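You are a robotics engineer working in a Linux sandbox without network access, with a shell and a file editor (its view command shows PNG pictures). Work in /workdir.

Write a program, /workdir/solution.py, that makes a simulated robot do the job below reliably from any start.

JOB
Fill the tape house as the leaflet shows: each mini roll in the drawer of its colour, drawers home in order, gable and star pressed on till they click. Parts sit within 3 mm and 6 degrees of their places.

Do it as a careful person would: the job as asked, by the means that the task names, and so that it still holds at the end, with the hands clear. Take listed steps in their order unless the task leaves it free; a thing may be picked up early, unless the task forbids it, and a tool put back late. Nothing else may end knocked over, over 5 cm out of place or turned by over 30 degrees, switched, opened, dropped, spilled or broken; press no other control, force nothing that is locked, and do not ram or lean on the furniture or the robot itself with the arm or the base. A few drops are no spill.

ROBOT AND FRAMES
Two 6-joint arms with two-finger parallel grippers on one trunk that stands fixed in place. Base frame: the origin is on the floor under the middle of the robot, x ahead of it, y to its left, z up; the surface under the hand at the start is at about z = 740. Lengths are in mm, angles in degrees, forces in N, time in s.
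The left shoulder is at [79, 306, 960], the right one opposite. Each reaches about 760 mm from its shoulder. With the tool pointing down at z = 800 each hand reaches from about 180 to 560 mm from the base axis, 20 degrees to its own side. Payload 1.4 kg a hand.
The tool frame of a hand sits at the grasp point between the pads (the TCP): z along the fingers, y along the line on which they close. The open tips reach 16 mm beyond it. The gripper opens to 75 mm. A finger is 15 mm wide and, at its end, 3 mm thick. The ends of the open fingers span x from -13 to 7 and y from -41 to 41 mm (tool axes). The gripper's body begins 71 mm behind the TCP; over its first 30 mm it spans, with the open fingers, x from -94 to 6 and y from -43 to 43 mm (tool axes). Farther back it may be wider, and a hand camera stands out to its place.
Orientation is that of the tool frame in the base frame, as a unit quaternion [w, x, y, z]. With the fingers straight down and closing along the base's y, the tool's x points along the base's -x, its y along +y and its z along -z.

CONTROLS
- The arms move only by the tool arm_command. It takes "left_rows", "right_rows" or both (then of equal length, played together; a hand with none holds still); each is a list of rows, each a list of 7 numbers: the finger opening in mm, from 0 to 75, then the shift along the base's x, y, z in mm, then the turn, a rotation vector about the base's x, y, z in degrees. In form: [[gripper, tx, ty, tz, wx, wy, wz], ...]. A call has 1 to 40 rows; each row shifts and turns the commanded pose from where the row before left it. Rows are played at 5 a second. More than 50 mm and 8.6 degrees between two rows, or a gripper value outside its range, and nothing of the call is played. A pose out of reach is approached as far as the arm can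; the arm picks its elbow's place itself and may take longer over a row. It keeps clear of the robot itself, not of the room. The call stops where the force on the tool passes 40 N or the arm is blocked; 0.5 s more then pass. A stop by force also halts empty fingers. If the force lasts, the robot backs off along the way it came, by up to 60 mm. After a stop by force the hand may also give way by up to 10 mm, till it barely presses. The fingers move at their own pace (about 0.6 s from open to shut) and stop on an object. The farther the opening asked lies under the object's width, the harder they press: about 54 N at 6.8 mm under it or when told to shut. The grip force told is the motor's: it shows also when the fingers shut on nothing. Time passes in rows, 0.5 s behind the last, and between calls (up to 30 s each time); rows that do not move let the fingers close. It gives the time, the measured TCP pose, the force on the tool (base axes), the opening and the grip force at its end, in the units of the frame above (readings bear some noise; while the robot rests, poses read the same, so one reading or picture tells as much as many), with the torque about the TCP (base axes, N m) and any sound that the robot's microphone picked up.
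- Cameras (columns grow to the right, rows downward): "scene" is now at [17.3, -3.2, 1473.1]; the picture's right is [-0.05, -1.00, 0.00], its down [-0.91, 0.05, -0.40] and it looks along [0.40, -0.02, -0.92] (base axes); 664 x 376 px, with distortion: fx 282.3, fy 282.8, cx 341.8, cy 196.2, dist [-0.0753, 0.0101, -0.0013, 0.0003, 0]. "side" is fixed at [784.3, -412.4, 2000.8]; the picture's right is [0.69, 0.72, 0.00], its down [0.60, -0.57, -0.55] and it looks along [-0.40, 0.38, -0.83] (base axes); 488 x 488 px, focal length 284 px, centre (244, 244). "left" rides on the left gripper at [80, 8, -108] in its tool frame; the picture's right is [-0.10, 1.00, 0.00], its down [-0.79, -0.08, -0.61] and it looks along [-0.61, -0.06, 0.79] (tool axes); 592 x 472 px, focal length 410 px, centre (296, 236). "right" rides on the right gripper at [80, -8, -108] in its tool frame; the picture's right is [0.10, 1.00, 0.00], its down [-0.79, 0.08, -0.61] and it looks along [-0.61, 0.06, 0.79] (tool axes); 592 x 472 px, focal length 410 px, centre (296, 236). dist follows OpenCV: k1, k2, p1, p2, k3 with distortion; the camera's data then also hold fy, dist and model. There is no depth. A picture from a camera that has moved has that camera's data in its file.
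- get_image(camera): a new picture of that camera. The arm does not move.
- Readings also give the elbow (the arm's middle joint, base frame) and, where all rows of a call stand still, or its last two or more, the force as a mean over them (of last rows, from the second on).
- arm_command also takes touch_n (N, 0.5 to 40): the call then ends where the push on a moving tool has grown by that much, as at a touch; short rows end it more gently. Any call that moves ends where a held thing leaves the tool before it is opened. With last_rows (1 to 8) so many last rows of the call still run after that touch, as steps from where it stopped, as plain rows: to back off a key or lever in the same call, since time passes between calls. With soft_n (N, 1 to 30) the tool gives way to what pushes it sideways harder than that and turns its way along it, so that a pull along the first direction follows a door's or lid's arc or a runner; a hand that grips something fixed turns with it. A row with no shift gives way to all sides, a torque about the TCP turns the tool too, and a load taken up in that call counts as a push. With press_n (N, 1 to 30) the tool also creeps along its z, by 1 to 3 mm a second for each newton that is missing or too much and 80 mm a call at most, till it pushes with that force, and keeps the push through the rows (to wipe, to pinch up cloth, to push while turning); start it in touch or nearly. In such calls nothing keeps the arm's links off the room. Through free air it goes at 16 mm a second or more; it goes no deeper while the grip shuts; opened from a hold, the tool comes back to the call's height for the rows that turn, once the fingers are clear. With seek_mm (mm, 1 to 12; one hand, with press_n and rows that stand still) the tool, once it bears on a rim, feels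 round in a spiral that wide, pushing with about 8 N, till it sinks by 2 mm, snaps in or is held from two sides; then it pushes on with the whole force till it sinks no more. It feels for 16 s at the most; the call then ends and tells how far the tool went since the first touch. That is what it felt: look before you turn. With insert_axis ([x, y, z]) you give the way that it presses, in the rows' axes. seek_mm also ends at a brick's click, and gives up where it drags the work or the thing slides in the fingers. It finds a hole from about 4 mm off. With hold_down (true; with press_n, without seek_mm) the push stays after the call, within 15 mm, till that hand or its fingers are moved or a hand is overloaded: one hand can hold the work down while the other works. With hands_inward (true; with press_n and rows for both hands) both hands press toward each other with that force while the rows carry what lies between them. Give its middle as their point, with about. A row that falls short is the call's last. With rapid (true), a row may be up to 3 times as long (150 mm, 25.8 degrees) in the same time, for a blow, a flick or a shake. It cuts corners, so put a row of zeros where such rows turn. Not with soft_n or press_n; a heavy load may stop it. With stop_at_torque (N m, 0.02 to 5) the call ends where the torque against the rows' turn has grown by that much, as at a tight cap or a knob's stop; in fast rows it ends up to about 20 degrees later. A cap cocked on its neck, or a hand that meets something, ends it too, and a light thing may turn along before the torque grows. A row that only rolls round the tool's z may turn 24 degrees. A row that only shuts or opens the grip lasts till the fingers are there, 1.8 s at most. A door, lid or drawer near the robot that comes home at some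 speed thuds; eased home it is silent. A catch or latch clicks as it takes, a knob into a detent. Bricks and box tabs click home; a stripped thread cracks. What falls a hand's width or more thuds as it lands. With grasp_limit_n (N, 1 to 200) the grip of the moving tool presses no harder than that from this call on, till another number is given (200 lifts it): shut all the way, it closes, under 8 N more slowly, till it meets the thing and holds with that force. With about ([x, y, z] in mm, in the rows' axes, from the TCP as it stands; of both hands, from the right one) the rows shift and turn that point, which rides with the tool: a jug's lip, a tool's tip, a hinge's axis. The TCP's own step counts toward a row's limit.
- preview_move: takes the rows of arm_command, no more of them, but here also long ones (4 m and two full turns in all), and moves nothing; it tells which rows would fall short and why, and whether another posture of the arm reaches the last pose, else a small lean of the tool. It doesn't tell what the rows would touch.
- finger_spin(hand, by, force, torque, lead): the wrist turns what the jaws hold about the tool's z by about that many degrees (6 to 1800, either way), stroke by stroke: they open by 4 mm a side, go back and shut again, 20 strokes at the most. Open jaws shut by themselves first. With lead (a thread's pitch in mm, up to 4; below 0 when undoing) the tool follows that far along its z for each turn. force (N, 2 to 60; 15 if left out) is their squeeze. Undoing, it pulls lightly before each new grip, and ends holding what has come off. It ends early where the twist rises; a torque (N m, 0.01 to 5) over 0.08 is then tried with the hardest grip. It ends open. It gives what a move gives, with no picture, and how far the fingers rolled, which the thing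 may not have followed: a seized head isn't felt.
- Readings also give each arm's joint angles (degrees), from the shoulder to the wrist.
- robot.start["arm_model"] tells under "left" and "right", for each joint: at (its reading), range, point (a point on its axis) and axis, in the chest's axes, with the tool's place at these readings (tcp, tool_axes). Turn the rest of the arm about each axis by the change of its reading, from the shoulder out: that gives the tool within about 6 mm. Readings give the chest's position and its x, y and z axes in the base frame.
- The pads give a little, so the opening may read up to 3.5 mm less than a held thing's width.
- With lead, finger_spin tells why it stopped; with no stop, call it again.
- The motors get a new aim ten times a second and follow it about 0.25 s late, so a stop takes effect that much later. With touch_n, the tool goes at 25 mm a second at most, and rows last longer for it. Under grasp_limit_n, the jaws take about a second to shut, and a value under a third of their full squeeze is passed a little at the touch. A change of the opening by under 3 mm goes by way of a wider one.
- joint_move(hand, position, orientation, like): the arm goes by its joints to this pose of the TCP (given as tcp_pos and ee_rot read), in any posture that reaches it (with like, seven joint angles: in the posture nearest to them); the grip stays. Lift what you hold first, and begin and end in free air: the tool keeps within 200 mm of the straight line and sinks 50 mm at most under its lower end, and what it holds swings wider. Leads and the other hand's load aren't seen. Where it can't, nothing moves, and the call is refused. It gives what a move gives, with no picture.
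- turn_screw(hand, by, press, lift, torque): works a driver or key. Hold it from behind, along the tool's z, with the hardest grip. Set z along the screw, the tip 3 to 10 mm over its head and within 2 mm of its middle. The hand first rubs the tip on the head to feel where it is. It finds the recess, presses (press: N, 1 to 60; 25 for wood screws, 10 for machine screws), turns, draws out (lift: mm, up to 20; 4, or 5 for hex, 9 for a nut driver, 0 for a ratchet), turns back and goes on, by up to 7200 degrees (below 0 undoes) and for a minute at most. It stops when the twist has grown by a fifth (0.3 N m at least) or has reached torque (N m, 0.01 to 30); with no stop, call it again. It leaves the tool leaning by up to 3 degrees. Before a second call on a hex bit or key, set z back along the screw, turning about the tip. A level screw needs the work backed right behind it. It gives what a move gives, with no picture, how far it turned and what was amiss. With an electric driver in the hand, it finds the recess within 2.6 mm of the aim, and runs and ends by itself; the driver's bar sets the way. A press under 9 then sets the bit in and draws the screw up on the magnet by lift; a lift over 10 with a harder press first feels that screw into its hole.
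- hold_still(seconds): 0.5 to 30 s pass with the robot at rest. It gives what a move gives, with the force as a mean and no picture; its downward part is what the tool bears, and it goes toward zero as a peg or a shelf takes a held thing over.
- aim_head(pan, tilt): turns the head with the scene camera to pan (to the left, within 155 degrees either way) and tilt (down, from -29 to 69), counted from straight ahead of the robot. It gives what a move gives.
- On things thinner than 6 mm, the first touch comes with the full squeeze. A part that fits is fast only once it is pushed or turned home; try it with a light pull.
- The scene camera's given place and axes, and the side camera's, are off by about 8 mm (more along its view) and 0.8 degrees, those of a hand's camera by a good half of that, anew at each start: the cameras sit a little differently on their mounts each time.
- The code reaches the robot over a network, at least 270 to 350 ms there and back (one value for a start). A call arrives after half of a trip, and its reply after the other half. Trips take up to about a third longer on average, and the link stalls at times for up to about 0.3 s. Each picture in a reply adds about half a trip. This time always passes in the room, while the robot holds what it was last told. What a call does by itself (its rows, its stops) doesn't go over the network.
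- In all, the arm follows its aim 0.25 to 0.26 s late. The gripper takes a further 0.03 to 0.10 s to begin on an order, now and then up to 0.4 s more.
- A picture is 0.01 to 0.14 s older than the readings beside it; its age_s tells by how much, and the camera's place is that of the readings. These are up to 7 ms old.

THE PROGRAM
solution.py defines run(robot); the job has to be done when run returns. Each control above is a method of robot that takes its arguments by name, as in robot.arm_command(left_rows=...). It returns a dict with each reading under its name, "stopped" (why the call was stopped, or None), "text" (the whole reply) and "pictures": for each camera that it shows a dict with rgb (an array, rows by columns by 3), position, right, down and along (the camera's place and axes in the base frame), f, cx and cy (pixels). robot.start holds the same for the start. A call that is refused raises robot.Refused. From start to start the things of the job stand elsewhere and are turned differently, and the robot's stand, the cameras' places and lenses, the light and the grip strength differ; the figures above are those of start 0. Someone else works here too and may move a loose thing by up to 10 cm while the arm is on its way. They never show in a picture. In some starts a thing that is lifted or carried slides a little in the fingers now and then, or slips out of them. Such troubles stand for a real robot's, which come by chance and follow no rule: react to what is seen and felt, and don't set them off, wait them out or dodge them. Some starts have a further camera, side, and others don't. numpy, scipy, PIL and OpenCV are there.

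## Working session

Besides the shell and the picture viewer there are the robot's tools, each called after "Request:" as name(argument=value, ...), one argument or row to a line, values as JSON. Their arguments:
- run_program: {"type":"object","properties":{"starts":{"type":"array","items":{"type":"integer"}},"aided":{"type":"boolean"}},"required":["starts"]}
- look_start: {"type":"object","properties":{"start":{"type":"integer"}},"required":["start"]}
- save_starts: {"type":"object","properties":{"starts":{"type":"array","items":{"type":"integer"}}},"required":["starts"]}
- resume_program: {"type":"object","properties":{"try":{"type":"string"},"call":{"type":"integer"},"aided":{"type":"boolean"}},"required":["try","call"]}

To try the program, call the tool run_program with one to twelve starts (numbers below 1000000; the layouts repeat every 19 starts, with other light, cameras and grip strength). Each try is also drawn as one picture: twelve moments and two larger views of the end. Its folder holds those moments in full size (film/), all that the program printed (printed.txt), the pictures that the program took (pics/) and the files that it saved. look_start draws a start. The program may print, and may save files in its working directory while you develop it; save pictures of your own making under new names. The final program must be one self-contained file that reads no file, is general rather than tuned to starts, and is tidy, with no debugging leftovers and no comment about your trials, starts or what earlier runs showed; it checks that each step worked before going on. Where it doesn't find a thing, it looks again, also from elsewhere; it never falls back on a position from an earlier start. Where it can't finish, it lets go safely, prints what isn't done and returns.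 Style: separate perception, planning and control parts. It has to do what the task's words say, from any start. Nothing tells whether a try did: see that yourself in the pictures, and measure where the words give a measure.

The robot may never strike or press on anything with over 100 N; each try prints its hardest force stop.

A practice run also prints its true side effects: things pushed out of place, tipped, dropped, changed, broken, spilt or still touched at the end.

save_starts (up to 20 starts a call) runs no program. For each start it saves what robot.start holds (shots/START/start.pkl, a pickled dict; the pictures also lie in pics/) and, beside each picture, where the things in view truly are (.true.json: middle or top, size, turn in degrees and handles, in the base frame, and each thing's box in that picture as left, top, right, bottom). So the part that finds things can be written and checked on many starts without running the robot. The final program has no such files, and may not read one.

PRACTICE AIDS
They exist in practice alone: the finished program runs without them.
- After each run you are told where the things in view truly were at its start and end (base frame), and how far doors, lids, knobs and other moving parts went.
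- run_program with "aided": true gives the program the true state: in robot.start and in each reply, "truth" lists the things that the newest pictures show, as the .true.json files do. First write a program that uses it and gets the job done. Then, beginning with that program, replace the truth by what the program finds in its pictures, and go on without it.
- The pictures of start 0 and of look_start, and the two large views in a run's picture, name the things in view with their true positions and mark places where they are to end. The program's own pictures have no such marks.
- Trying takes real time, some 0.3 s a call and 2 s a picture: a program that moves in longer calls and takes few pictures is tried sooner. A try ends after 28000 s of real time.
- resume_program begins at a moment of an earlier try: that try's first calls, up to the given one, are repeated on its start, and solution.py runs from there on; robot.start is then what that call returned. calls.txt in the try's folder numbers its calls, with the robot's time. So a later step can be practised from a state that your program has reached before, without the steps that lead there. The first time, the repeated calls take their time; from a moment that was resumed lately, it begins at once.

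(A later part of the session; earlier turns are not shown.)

View /tmp/x1.png

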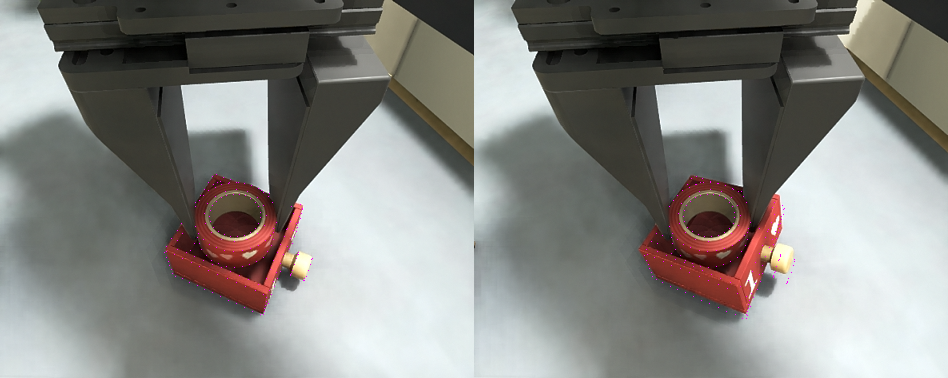

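```bash
cd /workdir/dev; cat replay.py | head -50; cat > q5.py <<'E'
# q5.py run n...: all Sightings made at these calls
from replay import *
run=sys.argv[1];ns=[int(a) for a in sys.argv[2:] if a.isdigit()]
def setup(G):
    S=G['Sighting'];i0=S.__init__
    def init(s,pic,shape,guess,spread,screens):
        i0(s,pic,shape,guess,spread,screens)
        if G['R'].n in ns: print(G['R'].n,G['NOUNS'].get(shape,'full'),'d%.0f sup%.2f bal%.2f share%.2f n%d'%(s.distance,s.support,s.balance,s.share,len(s.shown)),G['to_step'](G['inverse'](guess)@s.pose).round(1),np.sqrt(np.diag(spread)).round(1))
    S.__init__=init
G=replay(run,max(ns)+1,src='/workdir/solution.py' if '-n' in sys.argv else None,setup=setup,quiet=True)
E
python3 q5.py ../runs/019_start16 201; for r in ../runs/018_start18 ../runs/019_start*; do grep -A7 'push_home' $r/notes.txt | grep 'see house.*drawer' | sed -E 's/.*m0 ([a-z]+) drawer/\1/' | cut -c1-60; done
```

```text
# replay(run, hook): runs the run's own solution.py (or given source) against its log
import pickle,sys,time,glob,os,zlib
os.environ['OPENBLAS_NUM_THREADS']='1'
import numpy as np,cv2
class End(BaseException): pass
def entries(run):
    f=open(run+'/log.pkl','rb');E=[]
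    while True:
        try: E.append(pickle.load(f))
        except Exception: return E
def pic_files(run): return sorted(glob.glob(run+'/pics/*.png'))
class Replay:
    class Refused(Exception): pass
    def __init__(s,run,stop=None,quiet=False,strict=True):
        s.run=run;s.E=entries(run);s.start=s.E[0][2];s.n=0;s.t=0;s.stop=stop or len(s.E)-1;s.quiet=quiet;s.strict=strict;s.last=s.start
        s.files={};F=pic_files(run);k=len(F)-sum(len(e[2]['pictures']) for e in s.E[1:])
        for i,e in enumerate(s.E):
            for c in (e[2]['pictures'] if i else ()): s.files[i,c]=F[k];k+=1
    def note(s,*a):
        if not s.quiet: print('[%d %.0f]'%(s.n,s.t),*a)
    def reply(s,n):
        r=dict(s.E[n][2]);r['pictures']={c:dict(p,rgb=cv2.imread(s.files[n,c])[...,::-1]) for c,p in r['pictures'].items()};return r
    def __getattr__(s,name):
        if name.startswith('_'): raise AttributeError(name)
        def call(**kw):
            if s.n>=s.stop: raise End()
            s.n+=1
            if s.E[s.n][0]!=name: print('DIVERGED at',s.n,name,s.E[s.n][0]);raise End()
            r=s.reply(s.n);s.t=r.get('t',s.t);s.last=r;return r
        return call
def replay(run,stop=None,src=None,setup=None,quiet=False):
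    G={'__name__':'sol'};src=src or run+'/solution.py';exec(compile(open(src).read(),src,'exec'),G)
    init=G['World'].__init__
    def wi(self,*a,**k): init(self,*a,**k);G['W']=self
    G['World'].__init__=wi
    R=Replay(run,stop,quiet);G['R']=R
    if setup: setup(G)
    cwd=os.getcwd();os.makedirs('/tmp/rp',exist_ok=True);R.files={k:os.path.abspath(v) for k,v in R.files.items()};os.chdir('/tmp/rp')
    try: G['run'](R)
    except End: pass
    os.chdir(cwd);return G
201 house d278 sup0.58 bal0.51 share0.81 n452 [ 3.5 -4.8 -0.7  0.2  0.1 -0.5] [1.6 1.6 0.5 0.1 0.1 0.7]
201 house d278 sup0.58 bal0.53 share0.81 n452 [ 3.7 -5.  -0.9  0.2  0.1 -0.5] [4.3 4.3 0.5 0.1 0.1 4.1]
201 leaflet d515 sup0.00 bal0.00 share0.07 n10 [0. 0. 0. 0. 0. 0.] [0.7 0.7 0.4 0.1 0.1 0.1]
201 star's block d444 sup0.00 bal0.00 share0.00 n0 [0. 0. 0. 0. 0. 0.] [0.7 0.6 0.3 0.1 0.1 0.3]
201 drawer d421 sup0.00 bal0.00 share0.00 n0 [0. 0. 0. 0. 0. 0.] [0.7 0.6 0.3 0.1 0.1 0.2]
201 drawer d587 sup0.00 bal0.00 share0.00 n0 [0. 0. 0. 0. 0. 0.] [0.8 0.7 0.5 0.1 0.1 0.3]
201 star d431 sup0.00 bal0.00 share0.00 n0 [ 0.  0. -0.  0.  0.  0.] [0.8 0.8 0.6 1.  1.  1.1]
201 drawer d221 sup0.32 bal0.27 share0.34 n53 [ 0.1 -0.5  0.4  0.1  0.3 -0.2] [2.5 0.5 0.3 0.2 0.3 1. ]
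201 roll d401 sup0.00 bal0.00 share0.00 n0 [0. 0. 0. 0. 0. 0.] [0.7 0.7 0.4 0.1 0.1 0.3]
201 roll d449 sup0.20 bal0.17 share0.93 n83 [-0.  -0.2 -0.1 -0.   0.  -0. ] [0.7 0.7 0.5 0.1 0.1 0.3]
201 roll d449 sup0.55 bal0.47 share0.93 n83 [-4.2 -0.8 -0.4 -0.   0.1  0. ] [4.1 4.1 0.5 0.1 0.1 0.3]
201 roll d523 sup0.00 bal0.00 share0.00 n0 [0. 0. 0. 0. 0. 0.] [0.8 0.8 0.4 0.1 0.1 0.3]
201 drawer d564 sup0.00 bal0.00 share0.00 n0 [0. 0. 0. 0. 0. 0.] [3.1 5.8 0.5 0.1 0.1 5. ]
red None m5 [0. 0. 0. 0. 0. 0.]
red 0.52/0.28 m0 [-0.1 -0.   0.   0.   0.   0.3]
white 0.60/0.24 m0 [ 0.6 -0.  -0.   0.  -0.  -0. ]
green 0.60/0.24 m0 [-0.3 -0.2 -0.   0.   0.   0.4]
yellow 0.54/0.29 m0 [-0.4  0.1  0.  -0.   0.1 -0.6]
blue 0.53/0.26 m0 [ 0.9 -0.3  0.1  0.   0.1  0.4]
orange 0.48/0.29 m0 [-0.1 -0.5  0.1  0.   0.2  0.3]
purple 0.53/0.23 m0 [ 0.2 -0.2  0.1  0.   0.1  0.2]
pink 0.59/0.25 m0 [-0.4 -0.2  0.   0.   0.   0.3]
white 0.70/0.35 m0 [ 0.4  0.1 -0.  -0.  -0.1 -0.3]
green 0.64/0.36 m0 [-1.1  0.3  0.1 -0.   0.1 -0.1]
red 0.64/0.36 m0 [-0.2 -0.3  0.   0.  -0.   0.3]
white 0.74/0.36 m0 [ 0.2 -0.3  0.  -0.   0.   0.3]
red 0.57/0.35 m0 [-0.5 -0.1  0.1 -0.   0.1 -0.3]
white 0.68/0.36 m0 [-0.1 -0.4  0.   0.  -0.   0.3]
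red 0.64/0.36 m0 [-0.3 -0.6  0.1  0.   0.1  0.1]
white 0.73/0.36 m0 [-0.1 -0.5  0.   0.  -0.   0.3]
red 0.46/0.34 m0 [-0.2 -0.2  0.   0.   0.   1.1]
green 0.70/0.34 m0 [-0.8  0.3 -0.  -0.   0.  -0.7]
red None m5 [0. 0. 0. 0. 0. 0.]
red 0.53/0.34 m0 [ 0.8 -0.2  0.1  0.   0.1 -0.1]
white 0.69/0.35 m0 [ 0.1 -0.3 -0.   0.  -0.   0.2]
red 0.58/0.34 m0 [ 0.2 -0.  -0.   0.   0.  -0. ]
white 0.71/0.35 m0 [ 0.  -0.1 -0.   0.  -0.  -0. ]
red 0.64/0.34 m0 [-0.8 -0.4  0.1  0.   0.1 -0. ]
white 0.64/0.35 m0 [ 0.   0.  -0.   0.  -0.   0.7]
white 0.70/0.35 m0 [ 0.2 -0.3  0.   0.  -0.   0.3]
yellow 0.64/0.34 m0 [-0.3  0.3  0.  -0.   0.1 -1. ]
```

```bash
cd /workdir/dev; cat ed.py; ./e <<'E'
# --- things
sub('45','''        self.seen = self.missed = 0
''','''        self.seen = self.missed = 0
        self.first_pose = None
''')
sub('45','''    @property
    def root(self):''','''    @property
    def home(self):
        """Where it stood when a hand first came to it."""
        return self.pose if self.first_pose is None else self.first_pose

    @property
    def root(self):''')
sub('50','''        if sighting.support < least - max(0.12 * (plain or held), view.vividness(sighting)) or lopsided:''',
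'''        stowed = shape is DRAWER and thing.root.shape is HOUSE
        if sighting.support < least - max(0.12 * (plain or held), 0.18 * stowed, view.vividness(sighting)) or lopsided:''')
# --- planning
sub('64','''    if not grasps:
        return []''','''    if arm.load or not grasps:
        return []''')
sub('64','''# A roll is set down a little behind its drawer's middle, as it lags when the drawer is pushed home.
ROLL_AIM = shift(1.5)
''','''# A roll is put a little behind its drawer's middle, as it creeps forward on the way into the cubby.
ROLL_AIM = shift(1.5)
OVER_RIM = ROLL_AIM @ shift(z=28.0)
''')
cut('66','def plan_setting_down','def insertion_cost','''def plan_setting_down(world, arm):
    """A place for what an arm holds, or None: a free one for a small part, and else the stand that it came from."""
    stands = [thing.pose @ seat for stand, part, seat in STANDS.values() if part is arm.load.shape
              for thing in world.of(stand)]
    goals, costs = (stands[0] @ turn("z", (0.0, 180.0)), 0.0) if stands else free_places(world, arm.load, [])
    costs = costs + landing_costs(Space(world, arm, ignore=world.family(arm.load)), goals @ inverse(arm.load.place),
                                  [arm.grasp] * len(goals))
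    return goals[costs.argmin()] if np.isfinite(costs).any() else None


''')
cut('66','def over_rim','def mounting_seats','''def plan_drop(world, roll, drawer):
    """A way to carry a roll to just above a drawer's rim."""
    goals = drawer.pose @ OVER_RIM @ turn("z", np.arange(-180.0, 180.0, 20.0))
    return plan_carry(world, roll, goals, np.zeros(len(goals)), [g for g in GRASPS[ROLL] if g.cost <= tilt_cost(30)])


def off_aim(roll):
    return (roll.place - ROLL_AIM)[:2, 3]


def centred(roll, allowed):
    """Whether a roll will end near its drawer's middle, whether it creeps more or less than it usually does."""
    x, y = off_aim(roll)
    return math.hypot(abs(x) + 1.2, y) < allowed


def plan_centring(world, roll):
    """An arm and two poses in the drawer's frame: with a fingertip in a roll's core, and with the roll drawn to its aim."""
    drawer, way = roll.bearer, np.r_[-off_aim(roll), 0.0] / np.linalg.norm(off_aim(roll))
    tips = pointing(np.arange(0.0, 360.0, 15.0), 28.0) @ inverse(pointing(0.0, 28.0))
    tips = tips @ dipped(pointing(0.0, 28.0), 19.5, 4.5)[0]
    seats, options = shift(*roll.place[:2, 3]) @ tips, []
    for arm in world.arms:
        space = Space(world, arm, ignore=world.family(drawer))
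        costs = landing_costs(space, drawer.pose @ seats, [Grasp(seat, 0.0, 20.0) for seat in seats])
        costs += np.abs(arm.solve(drawer.pose @ seats) - arm.joints).max(axis=1) / 3
        options.append((costs.min(), arm, costs.argmin()))
    cost, arm, best = min(options, key=lambda option: option[0])
    sunk = carry(tips[best], HOOK_POINTS)
    sunk = sunk[sunk[:, 2] < 19.5] * (1, 1, 0)
    free = (np.sqrt(CORE ** 2 - (sunk ** 2).sum(axis=1) + (sunk @ way) ** 2) - sunk @ way).min()
    return (arm, seats[best], ROLL_AIM @ pose(free * way) @ tips[best]) if np.isfinite(cost) else None


''')
sub('64','''            totals = cost + costs[best] + landing_costs(space, goals[best] @ grasp.seat, [grasp] * len(best))
''','''            tools = goals[best] @ grasp.seat
            totals = cost + costs[best] + landing_costs(space, tools, [grasp] * len(best))
            totals += np.abs(arm.solve(tools) - arm.solve(thing.pose @ grasp.seat))[:, 5] / 20
''')
sub('64','best = np.argsort(costs + strain(arm, goals @ grasp.seat))[:12]','best = np.argsort(costs + strain(arm, goals @ grasp.seat))[:14]')
# --- control
sub('70','''            reply = self.robot.arm_command(**{f"{self.name}_rows": rows[first:first + 40]}, **options)
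''','''            try:
                reply = self.robot.arm_command(**{f"{self.name}_rows": rows[first:first + 40]}, **options)
            except self.robot.Refused as refusal:
                raise Trouble(f"a move of the {self.name} arm was refused: {refusal}") from refusal
''')
sub('75','''    lost = unseen[0] if isinstance(unseen[0].root, Arm) else unseen[0].root
''','''    lost = unseen[0] if unseen[0].shape is ROLL or isinstance(unseen[0].root, Arm) else unseen[0].root
''')
sub('75','''    arm.straight(tool(), speed=45.0)
''','''    thing.root.first_pose = thing.root.home
    arm.straight(tool(), speed=45.0)
''')
cut('75','def lose(arm)','def rise','''def check_load(arm):
    """Shuts the fingers once more, and notes if their load has slipped out."""
    arm.set_grip(0.0)
    if arm.opening < arm.grasp.width - 6.0:
        arm.load.put_on_table(arm.load.pose, sliding(30.0, 30.0))
        arm.load.missed, arm.load = LOST, None


''')
sub('75','''    arm.travel(shift(z=13.0) @ goal @ inverse(thing.place))
    watch(arm, thing)
''','''    arm.travel(shift(z=13.0) @ goal @ inverse(thing.place))
    arm.look()
''')
sub('75','''        arm.follow(shift(z=3.0 * (thing.shape in SMALL)) @ tools, speed=70.0, touching=True)
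        release(arm, grasp.opening)
''','''        try:
            arm.follow(shift(z=3.0 * (thing.shape in SMALL)) @ tools, speed=70.0, touching=True)
        finally:
            release(arm, grasp.opening)
        thing.loosen(sliding(4.0, 8.0) * (thing.shape in SMALL))
''')
cut('75','def drop_in','class Entry','''def leave_in(drawer, roll):
    """Notes that a roll has been left at its aim in a drawer, where it has yet to be seen."""
    roll.put(drawer, ROLL_AIM @ ROLL_SEAT, IN_DRAWER, IN_DRAWER)
    roll.missed = LOST
    drawer.loosen(sliding(0.5, 0.5))


def drop_in(arm, drawer, yaw):
    """Lets the held roll go at a drawer's rim, turned by a yaw in the drawer's frame. Lower, it could tip the drawer."""
    roll = arm.load

    def tool(height):
        return shift(z=height) @ drawer.pose @ OVER_RIM @ turn("z", yaw) @ inverse(roll.place)

    arm.travel(tool(12.0))
    watch(arm, drawer, roll)
    arm.straight(tool(0.0), speed=25.0)
    if settle(arm, lambda: tool(0.0), [drawer, roll], 1.2, tries=6, lever=8.0) > 3.0:
        raise Trouble(f"the {roll} does not come over its drawer")
    release(arm, 50.0)
    leave_in(drawer, roll)
    rise(arm, 10.0)
    watch(arm, drawer, roll)


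def centre(arm, roll, seat, drawn):
    """Draws a roll to its aim with a fingertip in its core."""
    drawer = roll.bearer

    def tool(height):
        return shift(z=height) @ drawer.pose @ seat

    arm.travel(tool(18.0), grip=0.0)
    settle(arm, lambda: tool(18.0), [drawer], 3.5, lever=0.0)
    arm.straight(tool(0.0), speed=25.0)
    settle(arm, lambda: tool(0.0), [drawer], 1.5, tries=2, lever=0.0)
    leave_in(drawer, roll)
    arm.nudge(drawer.pose @ drawn, np.array([0.0, 0.0, 14.0]), 5.0)
    arm.straight(tool(24.0), speed=40.0)
    watch(arm, drawer, roll)


''')
cut('75','''    def run(self):
        arm, things = self.arm, [self.house, self.drawer]''','IN_CUBBY = ','''    def back_out(self):
        self.arm.straight(shift(-max(0.0, 12.0 + self.corner()[0])) @ self.arm.pose, speed=25.0, touching=True)

    def lead_in(self):
        arm, things = self.arm, [self.house, self.drawer]
        settle(arm, lambda: self.tool(BEFORE_CUBBY), things, 5.0)
        for _ in range(4):
            arm.straight(self.tool(POISED), speed=25.0)
            settle(arm, lambda: self.tool(POISED), things, 1.6)
            if self.lodge() and all(self.feel(*stages)[0] > stages[-1][0] - 6.0 for stages in GLIDES):
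                return
            self.back_out()
            watch(arm, *things)
        raise Trouble(f"the {self.drawer} catches on the house")

    def run(self):
        self.arm.travel(self.tool(BEFORE_CUBBY))
        try:
            self.lead_in()
        except Trouble:
            self.back_out()
            raise
        seat = self.cubby @ shift(self.corner()[0] - 48.3, 0.0, 0.5)
        release(self.arm, 60.0)
        self.drawer.put(self.house, seat, IN_CUBBY, IN_CUBBY)


''')
sub('75','''            if not arm.clicked:
                rise(arm, PEG + 14.0 - self.offset()[2], speed=20.0)
                raise''','''            if not arm.clicked:
                rise(arm, PEG + 14.0 - self.offset()[2], speed=20.0)
                raise''')
# --- job
cut('85','class Job:','    def work_zone','''class Job:
    """The steps of the job. Each starts from the things as they are known, so each can be tried again."""

    def __init__(self, robot):
        self.world = World()
        self.arms = [Arm(robot, name, self.world) for name in ("left", "right")]
        self.kit = {}

    @property
    def house(self):
        return self.kit[HOUSE]

    def find_kit(self):
        self.kit = survey(self.world)
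        self.house.first_pose = WORK_PLACE

''')
sub('85','''        self.homes.setdefault(thing, thing.pose)
''','')
sub('85','''        home = self.homes.get(thing, thing.pose)
        zones''','''        home = thing.home
        zones''')
cut('85','    def gather(','    def fill(','''    def bring_near(self, thing):
        if not handy(self.world, self.house, thing):
            self.fetch(thing)
            self.clear(thing)

    def gather(self):
        """Brings near, as far as it can, those small parts that could not be taken with the house at its work place."""
        parts = [thing for thing in self.world.things if thing.shape in SMALL]
        for thing in sorted(parts, key=lambda thing: remoteness(self.world, thing.pose[None])[0]):
            with contextlib.suppress(Trouble):
                self.persist(self.bring_near, thing)

''')
cut('85','    def centre(','    def present(','''    def centre(self, roll):
        for allowed in (2.8, 2.8, 3.0, 3.2):
            if centred(roll, allowed):
                return
            arm, seat, drawn = required(plan_centring(self.world, roll), f"centre the {roll}")
            centre(arm, roll, seat, drawn)

''')
sub('85','self.centre(colour)','self.centre(self.kit[ROLL, colour])')
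cut('85','    def mount(',None,'''    def take_from_stand(self, part, bearer):
        """Picks up the gable or the star with a grasp that can also put it on its bearer."""
        world = self.world
        for _ in range(8):
            move = plan_mounting(world, part, bearer)
            if move and move.cost < 110:
                break
            offering = plan_offering(world, part, bearer)
            making_room = offering or plan_making_room(world, self.house, part, bearer)
            if making_room is None:
                break
            self.slide(part.bearer if offering else self.house, making_room)
        move = required(move, f"take the {part}")
        pick(move.arm, part, move.grasp, PEG + 12.0)

    def mount(self, part_shape, bearer_shape):
        part, bearer = self.kit[part_shape], self.kit[bearer_shape]
        if part.bearer is bearer:
            return
        if part.bearer is None:
            raise Trouble(f"the {part} has fallen")
        if part.bearer not in self.arms:
            self.take_from_stand(part, bearer)
        seats = mounting_seats(part)
        strains = strain(part.bearer, bearer.pose @ seats @ inverse(part.place))
        if not np.isfinite(strains).any():
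            self.bring_house()
        Fitting(part.bearer, bearer, seats[strains.argmin()]).run()

    def put_back(self, shape):
        stand = self.kit[shape]
        for _ in range(8):
            if out_of_place(stand.pose, stand.home) < 1.0:
                return
            self.slide(stand, required(plan_return(self.world, stand, stand.home), f"put the {stand} back"))
        raise Trouble(f"the {stand} does not go back to its place")

    def inspect(self):
        """Looks at the finished house from either side, and pushes home any drawer that has crept out."""
        drawers = [self.kit[DRAWER, colour] for colour in COLOURS]
        parts = [*drawers, self.kit[GABLE], self.kit[STAR]]
        for part in parts:
            part.loosen(part.play)
        for arm in self.arms:
            arm.other.park()
            view = plan_witness(self.world, arm, self.house.pose @ shift(z=95.0), arm.other, [arm.other.pose])
            arm.travel(required(view, "see the house"), grip=MAX_OPENING)
            watch(arm, self.house)
            parts = [part for part in parts if not part.sighting]
        for drawer in drawers:
            if drawer in parts or sticking_out(drawer) > 2.2:
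                self.stow(drawer.name)
        for part in parts:
            if part not in drawers:
                part.missed = LOST
                find(self.world, part)

    def withdraw(self):
        for arm in self.arms:
            arm.park()

    def recover(self):
        """Sets down small parts and finds what is missed, so that any step can begin."""
        for arm in self.arms:
            if arm.load:
                check_load(arm)
            if arm.load and arm.load.shape in SMALL:
                set_down(arm, required(plan_setting_down(self.world, arm), f"set the {arm.load} down"))
        for thing in self.kit.values():
            if thing.missed >= LOST and not thing.bearer and thing.shape in FINDERS and thing.shape is not LEAFLET:
                for roll in self.world.borne_by(thing) * (thing.shape is DRAWER):
                    leave_in(thing, roll)
                find(self.world, thing)
        for roll in self.world.of(ROLL):
            if roll.missed >= LOST and roll.root.shape is DRAWER:
                find(self.world, roll)

    def persist(self, step, *arguments):
        for left in range(TRIES, -1, -1):
            try:
                self.recover()
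                return step(*arguments)
            except Trouble:
                if not left:
                    raise

    def give_up(self):
        """Sets down what the hands hold, and takes them out of the way."""
        for arm in self.arms:
            with contextlib.suppress(Trouble):
                if arm.load:
                    set_down(arm, required(plan_setting_down(self.world, arm), f"set the {arm.load} down"))
            with contextlib.suppress(Trouble):
                if arm.load:
                    lay_down(arm)
                arm.park()

    def run(self):
        steps = {"finding the kit": [self.find_kit], "gathering the far parts": [self.gather],
                 **{f"the {colour} roll and drawer": [self.stow, colour] for colour in COLOURS},
                 "the gable": [self.mount, GABLE, HOUSE], "putting the gable's rest back": [self.put_back, HOLDER],
                 "the star": [self.mount, STAR, GABLE], "putting the star's block back": [self.put_back, BLOCK],
                 "the last check": [self.inspect], "taking the hands away": [self.withdraw]}
        try:
            for name in list(steps):
                self.persist(*steps[name])
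                del steps[name]
        except Exception as error:
            print(f"Stopped, as {error}. Not done: {'; '.join(steps)}.")
            self.give_up()
        else:
            print("The tape house is filled, and the gable and the star have clicked home.")


TRIES = 8


def run(robot):
    Job(robot).run()
''')
sub('75','''def carry_out(thing''','''def lay_down(arm):
    """Lowers the load till it touches what is under it, and lets it go."""
    height = skin_of([arm.load], np.eye(4))[:, 2].min() - TABLE
    with contextlib.suppress(Trouble):
        arm.straight(shift(z=-height) @ arm.pose, speed=20.0, touching=True, touch_n=8.0)
    release(arm, arm.grasp.opening)
    rise(arm, arm.grasp.lift)


def carry_out(thing''')
E
grep -n "FINDERS" src/40_vision.py; sed -n '/^FINDERS/,/^$/p' src/40_vision.py; grep -n "^def turn" -A12 src/10_geometry.py
```

```text
def sub(p,*pairs):
    p='/workdir/dev/src/'+[f for f in __import__('os').listdir('/workdir/dev/src') if f.startswith(p)][0];s=open(p).read()
    for a,b in zip(pairs[::2],pairs[1::2]):
        assert s.count(a)==1,(p,a,s.count(a)); s=s.replace(a,b)
    open(p,'w').write(s)
def cut(p,a,b,new=''):
    p='/workdir/dev/src/'+[f for f in __import__('os').listdir('/workdir/dev/src') if f.startswith(p)][0];s=open(p).read()
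    assert s.count(a)==1,(a,s.count(a));i=s.index(a);j=s.index(b,i+1) if b else len(s)
    open(p,'w').write(s[:i]+new+s[j:])
319:FINDERS = {ROLL: Finder(ROLL, 15.0, 0, 2.0, 0, 0.4, 7), DRAWER: Finder(DRAWER, 26.0, 90, 2.0, 10.0, 0.3, 7),
FINDERS = {ROLL: Finder(ROLL, 15.0, 0, 2.0, 0, 0.4, 7), DRAWER: Finder(DRAWER, 26.0, 90, 2.0, 10.0, 0.3, 7),
           HOUSE: Finder(HOUSE, 93.3, 180, 4.0, 4.0, 0.12, 8),
           FULL_HOLDER: HolderFinder(FULL_HOLDER, 16.0, 180, 4.0, 4.0, 0.14, 3),
           FULL_BLOCK: Finder(FULL_BLOCK, 18.0, 180, 2.5, 10.0, 0.14, 4),
           HOLDER: Finder(HOLDER, 16.0, 180, 4.0, 4.0, 0.14, 3), BLOCK: Finder(BLOCK, 18.0, 180, 2.5, 10.0, 0.2, 4),
           LEAFLET: LeafletFinder(LEAFLET, 0.0, 180, 5.0, 3.0, 0.14, 4)}
25:def turn(axis, angle):
26-    """A turn about the axis "x", "y" or "z"."""
27-    i, j = {"x": (1, 2), "y": (2, 0), "z": (0, 1)}[axis]
28-    angle = np.radians(angle)
29-    matrix = identities(angle.shape)
30-    matrix[..., i, i] = matrix[..., j, j] = np.cos(angle)
31-    matrix[..., j, i] = np.sin(angle)
32-    matrix[..., i, j] = -matrix[..., j, i]
33-    return matrix
34-
35-
36-def upright(x, y, z, yaw):
37-    return shift(x, y, z) @ turn("z", yaw)
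--
74:def turn_vector(rotation):
75-    return Rotation.from_matrix(rotation).as_rotvec(degrees=True)
76-
77-
78-def to_step(matrix):
79-    return np.r_[matrix[:3, 3], turn_vector(matrix[:3, :3])]
80-
81-
82-def step_map(matrix):
83-    """Restates small steps made in the frame of a pose as steps in the frame around it."""
84-    rotation = matrix[:3, :3]
85-    result = np.zeros((6, 6))
86-    result[:3, :3] = result[3:, 3:] = rotation
```

```bash
cd /workdir/dev; ./e <<'E'
sub('66','''    tips = pointing(np.arange(0.0, 360.0, 15.0), 28.0) @ inverse(pointing(0.0, 28.0))
    tips = tips @ dipped(pointing(0.0, 28.0), 19.5, 4.5)[0]
''','''    tips = turn("z", np.arange(0.0, 360.0, 15.0)) @ dipped(pointing(0.0, 28.0), 19.5, 4.5)[0]
''')
sub('75','''    """Lowers the load till it touches what is under it, and lets it go."""''','''    """Lowers the load straight down to the table, and lets it go."""''')
sub('75',''', touching=True, touch_n=8.0)''',''', touching=True)''')
E
python3 - <<'E'
s=open('rec.py').read()
s=s.replace('''_off=off_aim
def off_aim(r):
    note('   off_aim',_off(r));return _off(r)
''','''_cen=centred
def centred(r,a):
    note('   off_aim',off_aim(r));return _cen(r,a)
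_gu=Job.give_up
def give_up(s): note('GIVE UP',traceback.format_exc()[-900:] if 'Trouble' not in traceback.format_exc().splitlines()[-1] else '');_gu(s)
Job.give_up=give_up
TRACED=('carry_out','slide','pick','set_down','drop_in','centre','Entry.run','push_home','clasp','release','Job.stow','find','Job.make_way','Job.bring_near','Job.mount','Job.put_back','Fitting.run','Job.inspect','Job.gather')
''').replace("return a if isinstance(a,(str,int,float)) else ''","if isinstance(a,Shape): return NOUNS[a]\n    return a if isinstance(a,(str,int)) else ''")
open('rec.py','w').write(s)
open('e20.py','w').write('''def main(robot):
    trace(*TRACED)
    Job(robot).run()
TRIES=4
''')
open('e17.py','w').write('''def main(robot):
    trace(*TRACED)
    J=Job(robot);J.find_kit();dump(J.world,'world.pkl');J.gather()
    J.persist(J.put_back,HOLDER);J.persist(J.put_back,BLOCK);J.withdraw()
TRIES=3
''')
s=open('mock.py').read()
s=s.replace("l.startswith(('Not done','!!'))][-1:] if not err else '')","l.startswith(('Stopped','!!','GIVE'))][-3:] if not err else '')")
open('mock.py','w').write(s)
E
time python3 mock.py e20.py | cut -c1-420
```

```text
L0/0 cpu34 carry12 slide5 stow10 !!0  []
L1/0 cpu31 carry12 slide5 stow10 !!0  []
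L2/0 cpu33 carry11 slide5 stow10 !!0  []
L3/0 cpu28 carry12 slide5 stow10 !!0  []
L4/0 cpu30 carry11 slide6 stow10 !!0  []
L5/0 cpu29 carry13 slide5 stow10 !!0  []
L6/0 cpu41 carry11 slide8 stow10 !!1  ['!! the left arm finds no clear way']
L7/0 cpu27 carry7 slide4 stow10 !!0  []
L8/0 cpu45 carry14 slide206 stow10 !!0  []
L9/0 cpu44 carry13 slide106 stow10 !!0  []
L10/0 cpu35 carry12 slide4 stow10 !!0  []
L11/0 cpu26 carry10 slide4 stow10 !!0  []
L12/0 cpu34 carry12 slide5 stow10 !!0  []
L13/0 cpu38 carry11 slide8 stow10 !!0  []
L14/0 cpu26 carry12 slide4 stow10 !!0  []
L15/0 cpu48 carry18 slide109 stow10 !!0  []
L16/0 cpu30 carry15 slide4 stow10 !!0  []
L17/0 cpu43 carry8 slide2 stow6 !!10  ['!! there is no way to get at the purple drawer', "Stopped, as there is no way to get at the purple drawer. Not done: the purple roll and drawer; the pink roll and drawer; the gable; putting the gable's rest back; the star; putting the star's block back; the last check; taking the hands away.", 'GIVE UP ']
L18/0 cpu27 carry9 slide4 stow10 !!1  ['!! MOCK limit [ 41.4  55.8  21.1  78.6 110.5  40.3]']
real	5m37.203s
user	10m47.989s
sys	0m1.700s
```

```bash
cd /workdir/dev
sh mk.sh e20.py
```

```text
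(no output)
```

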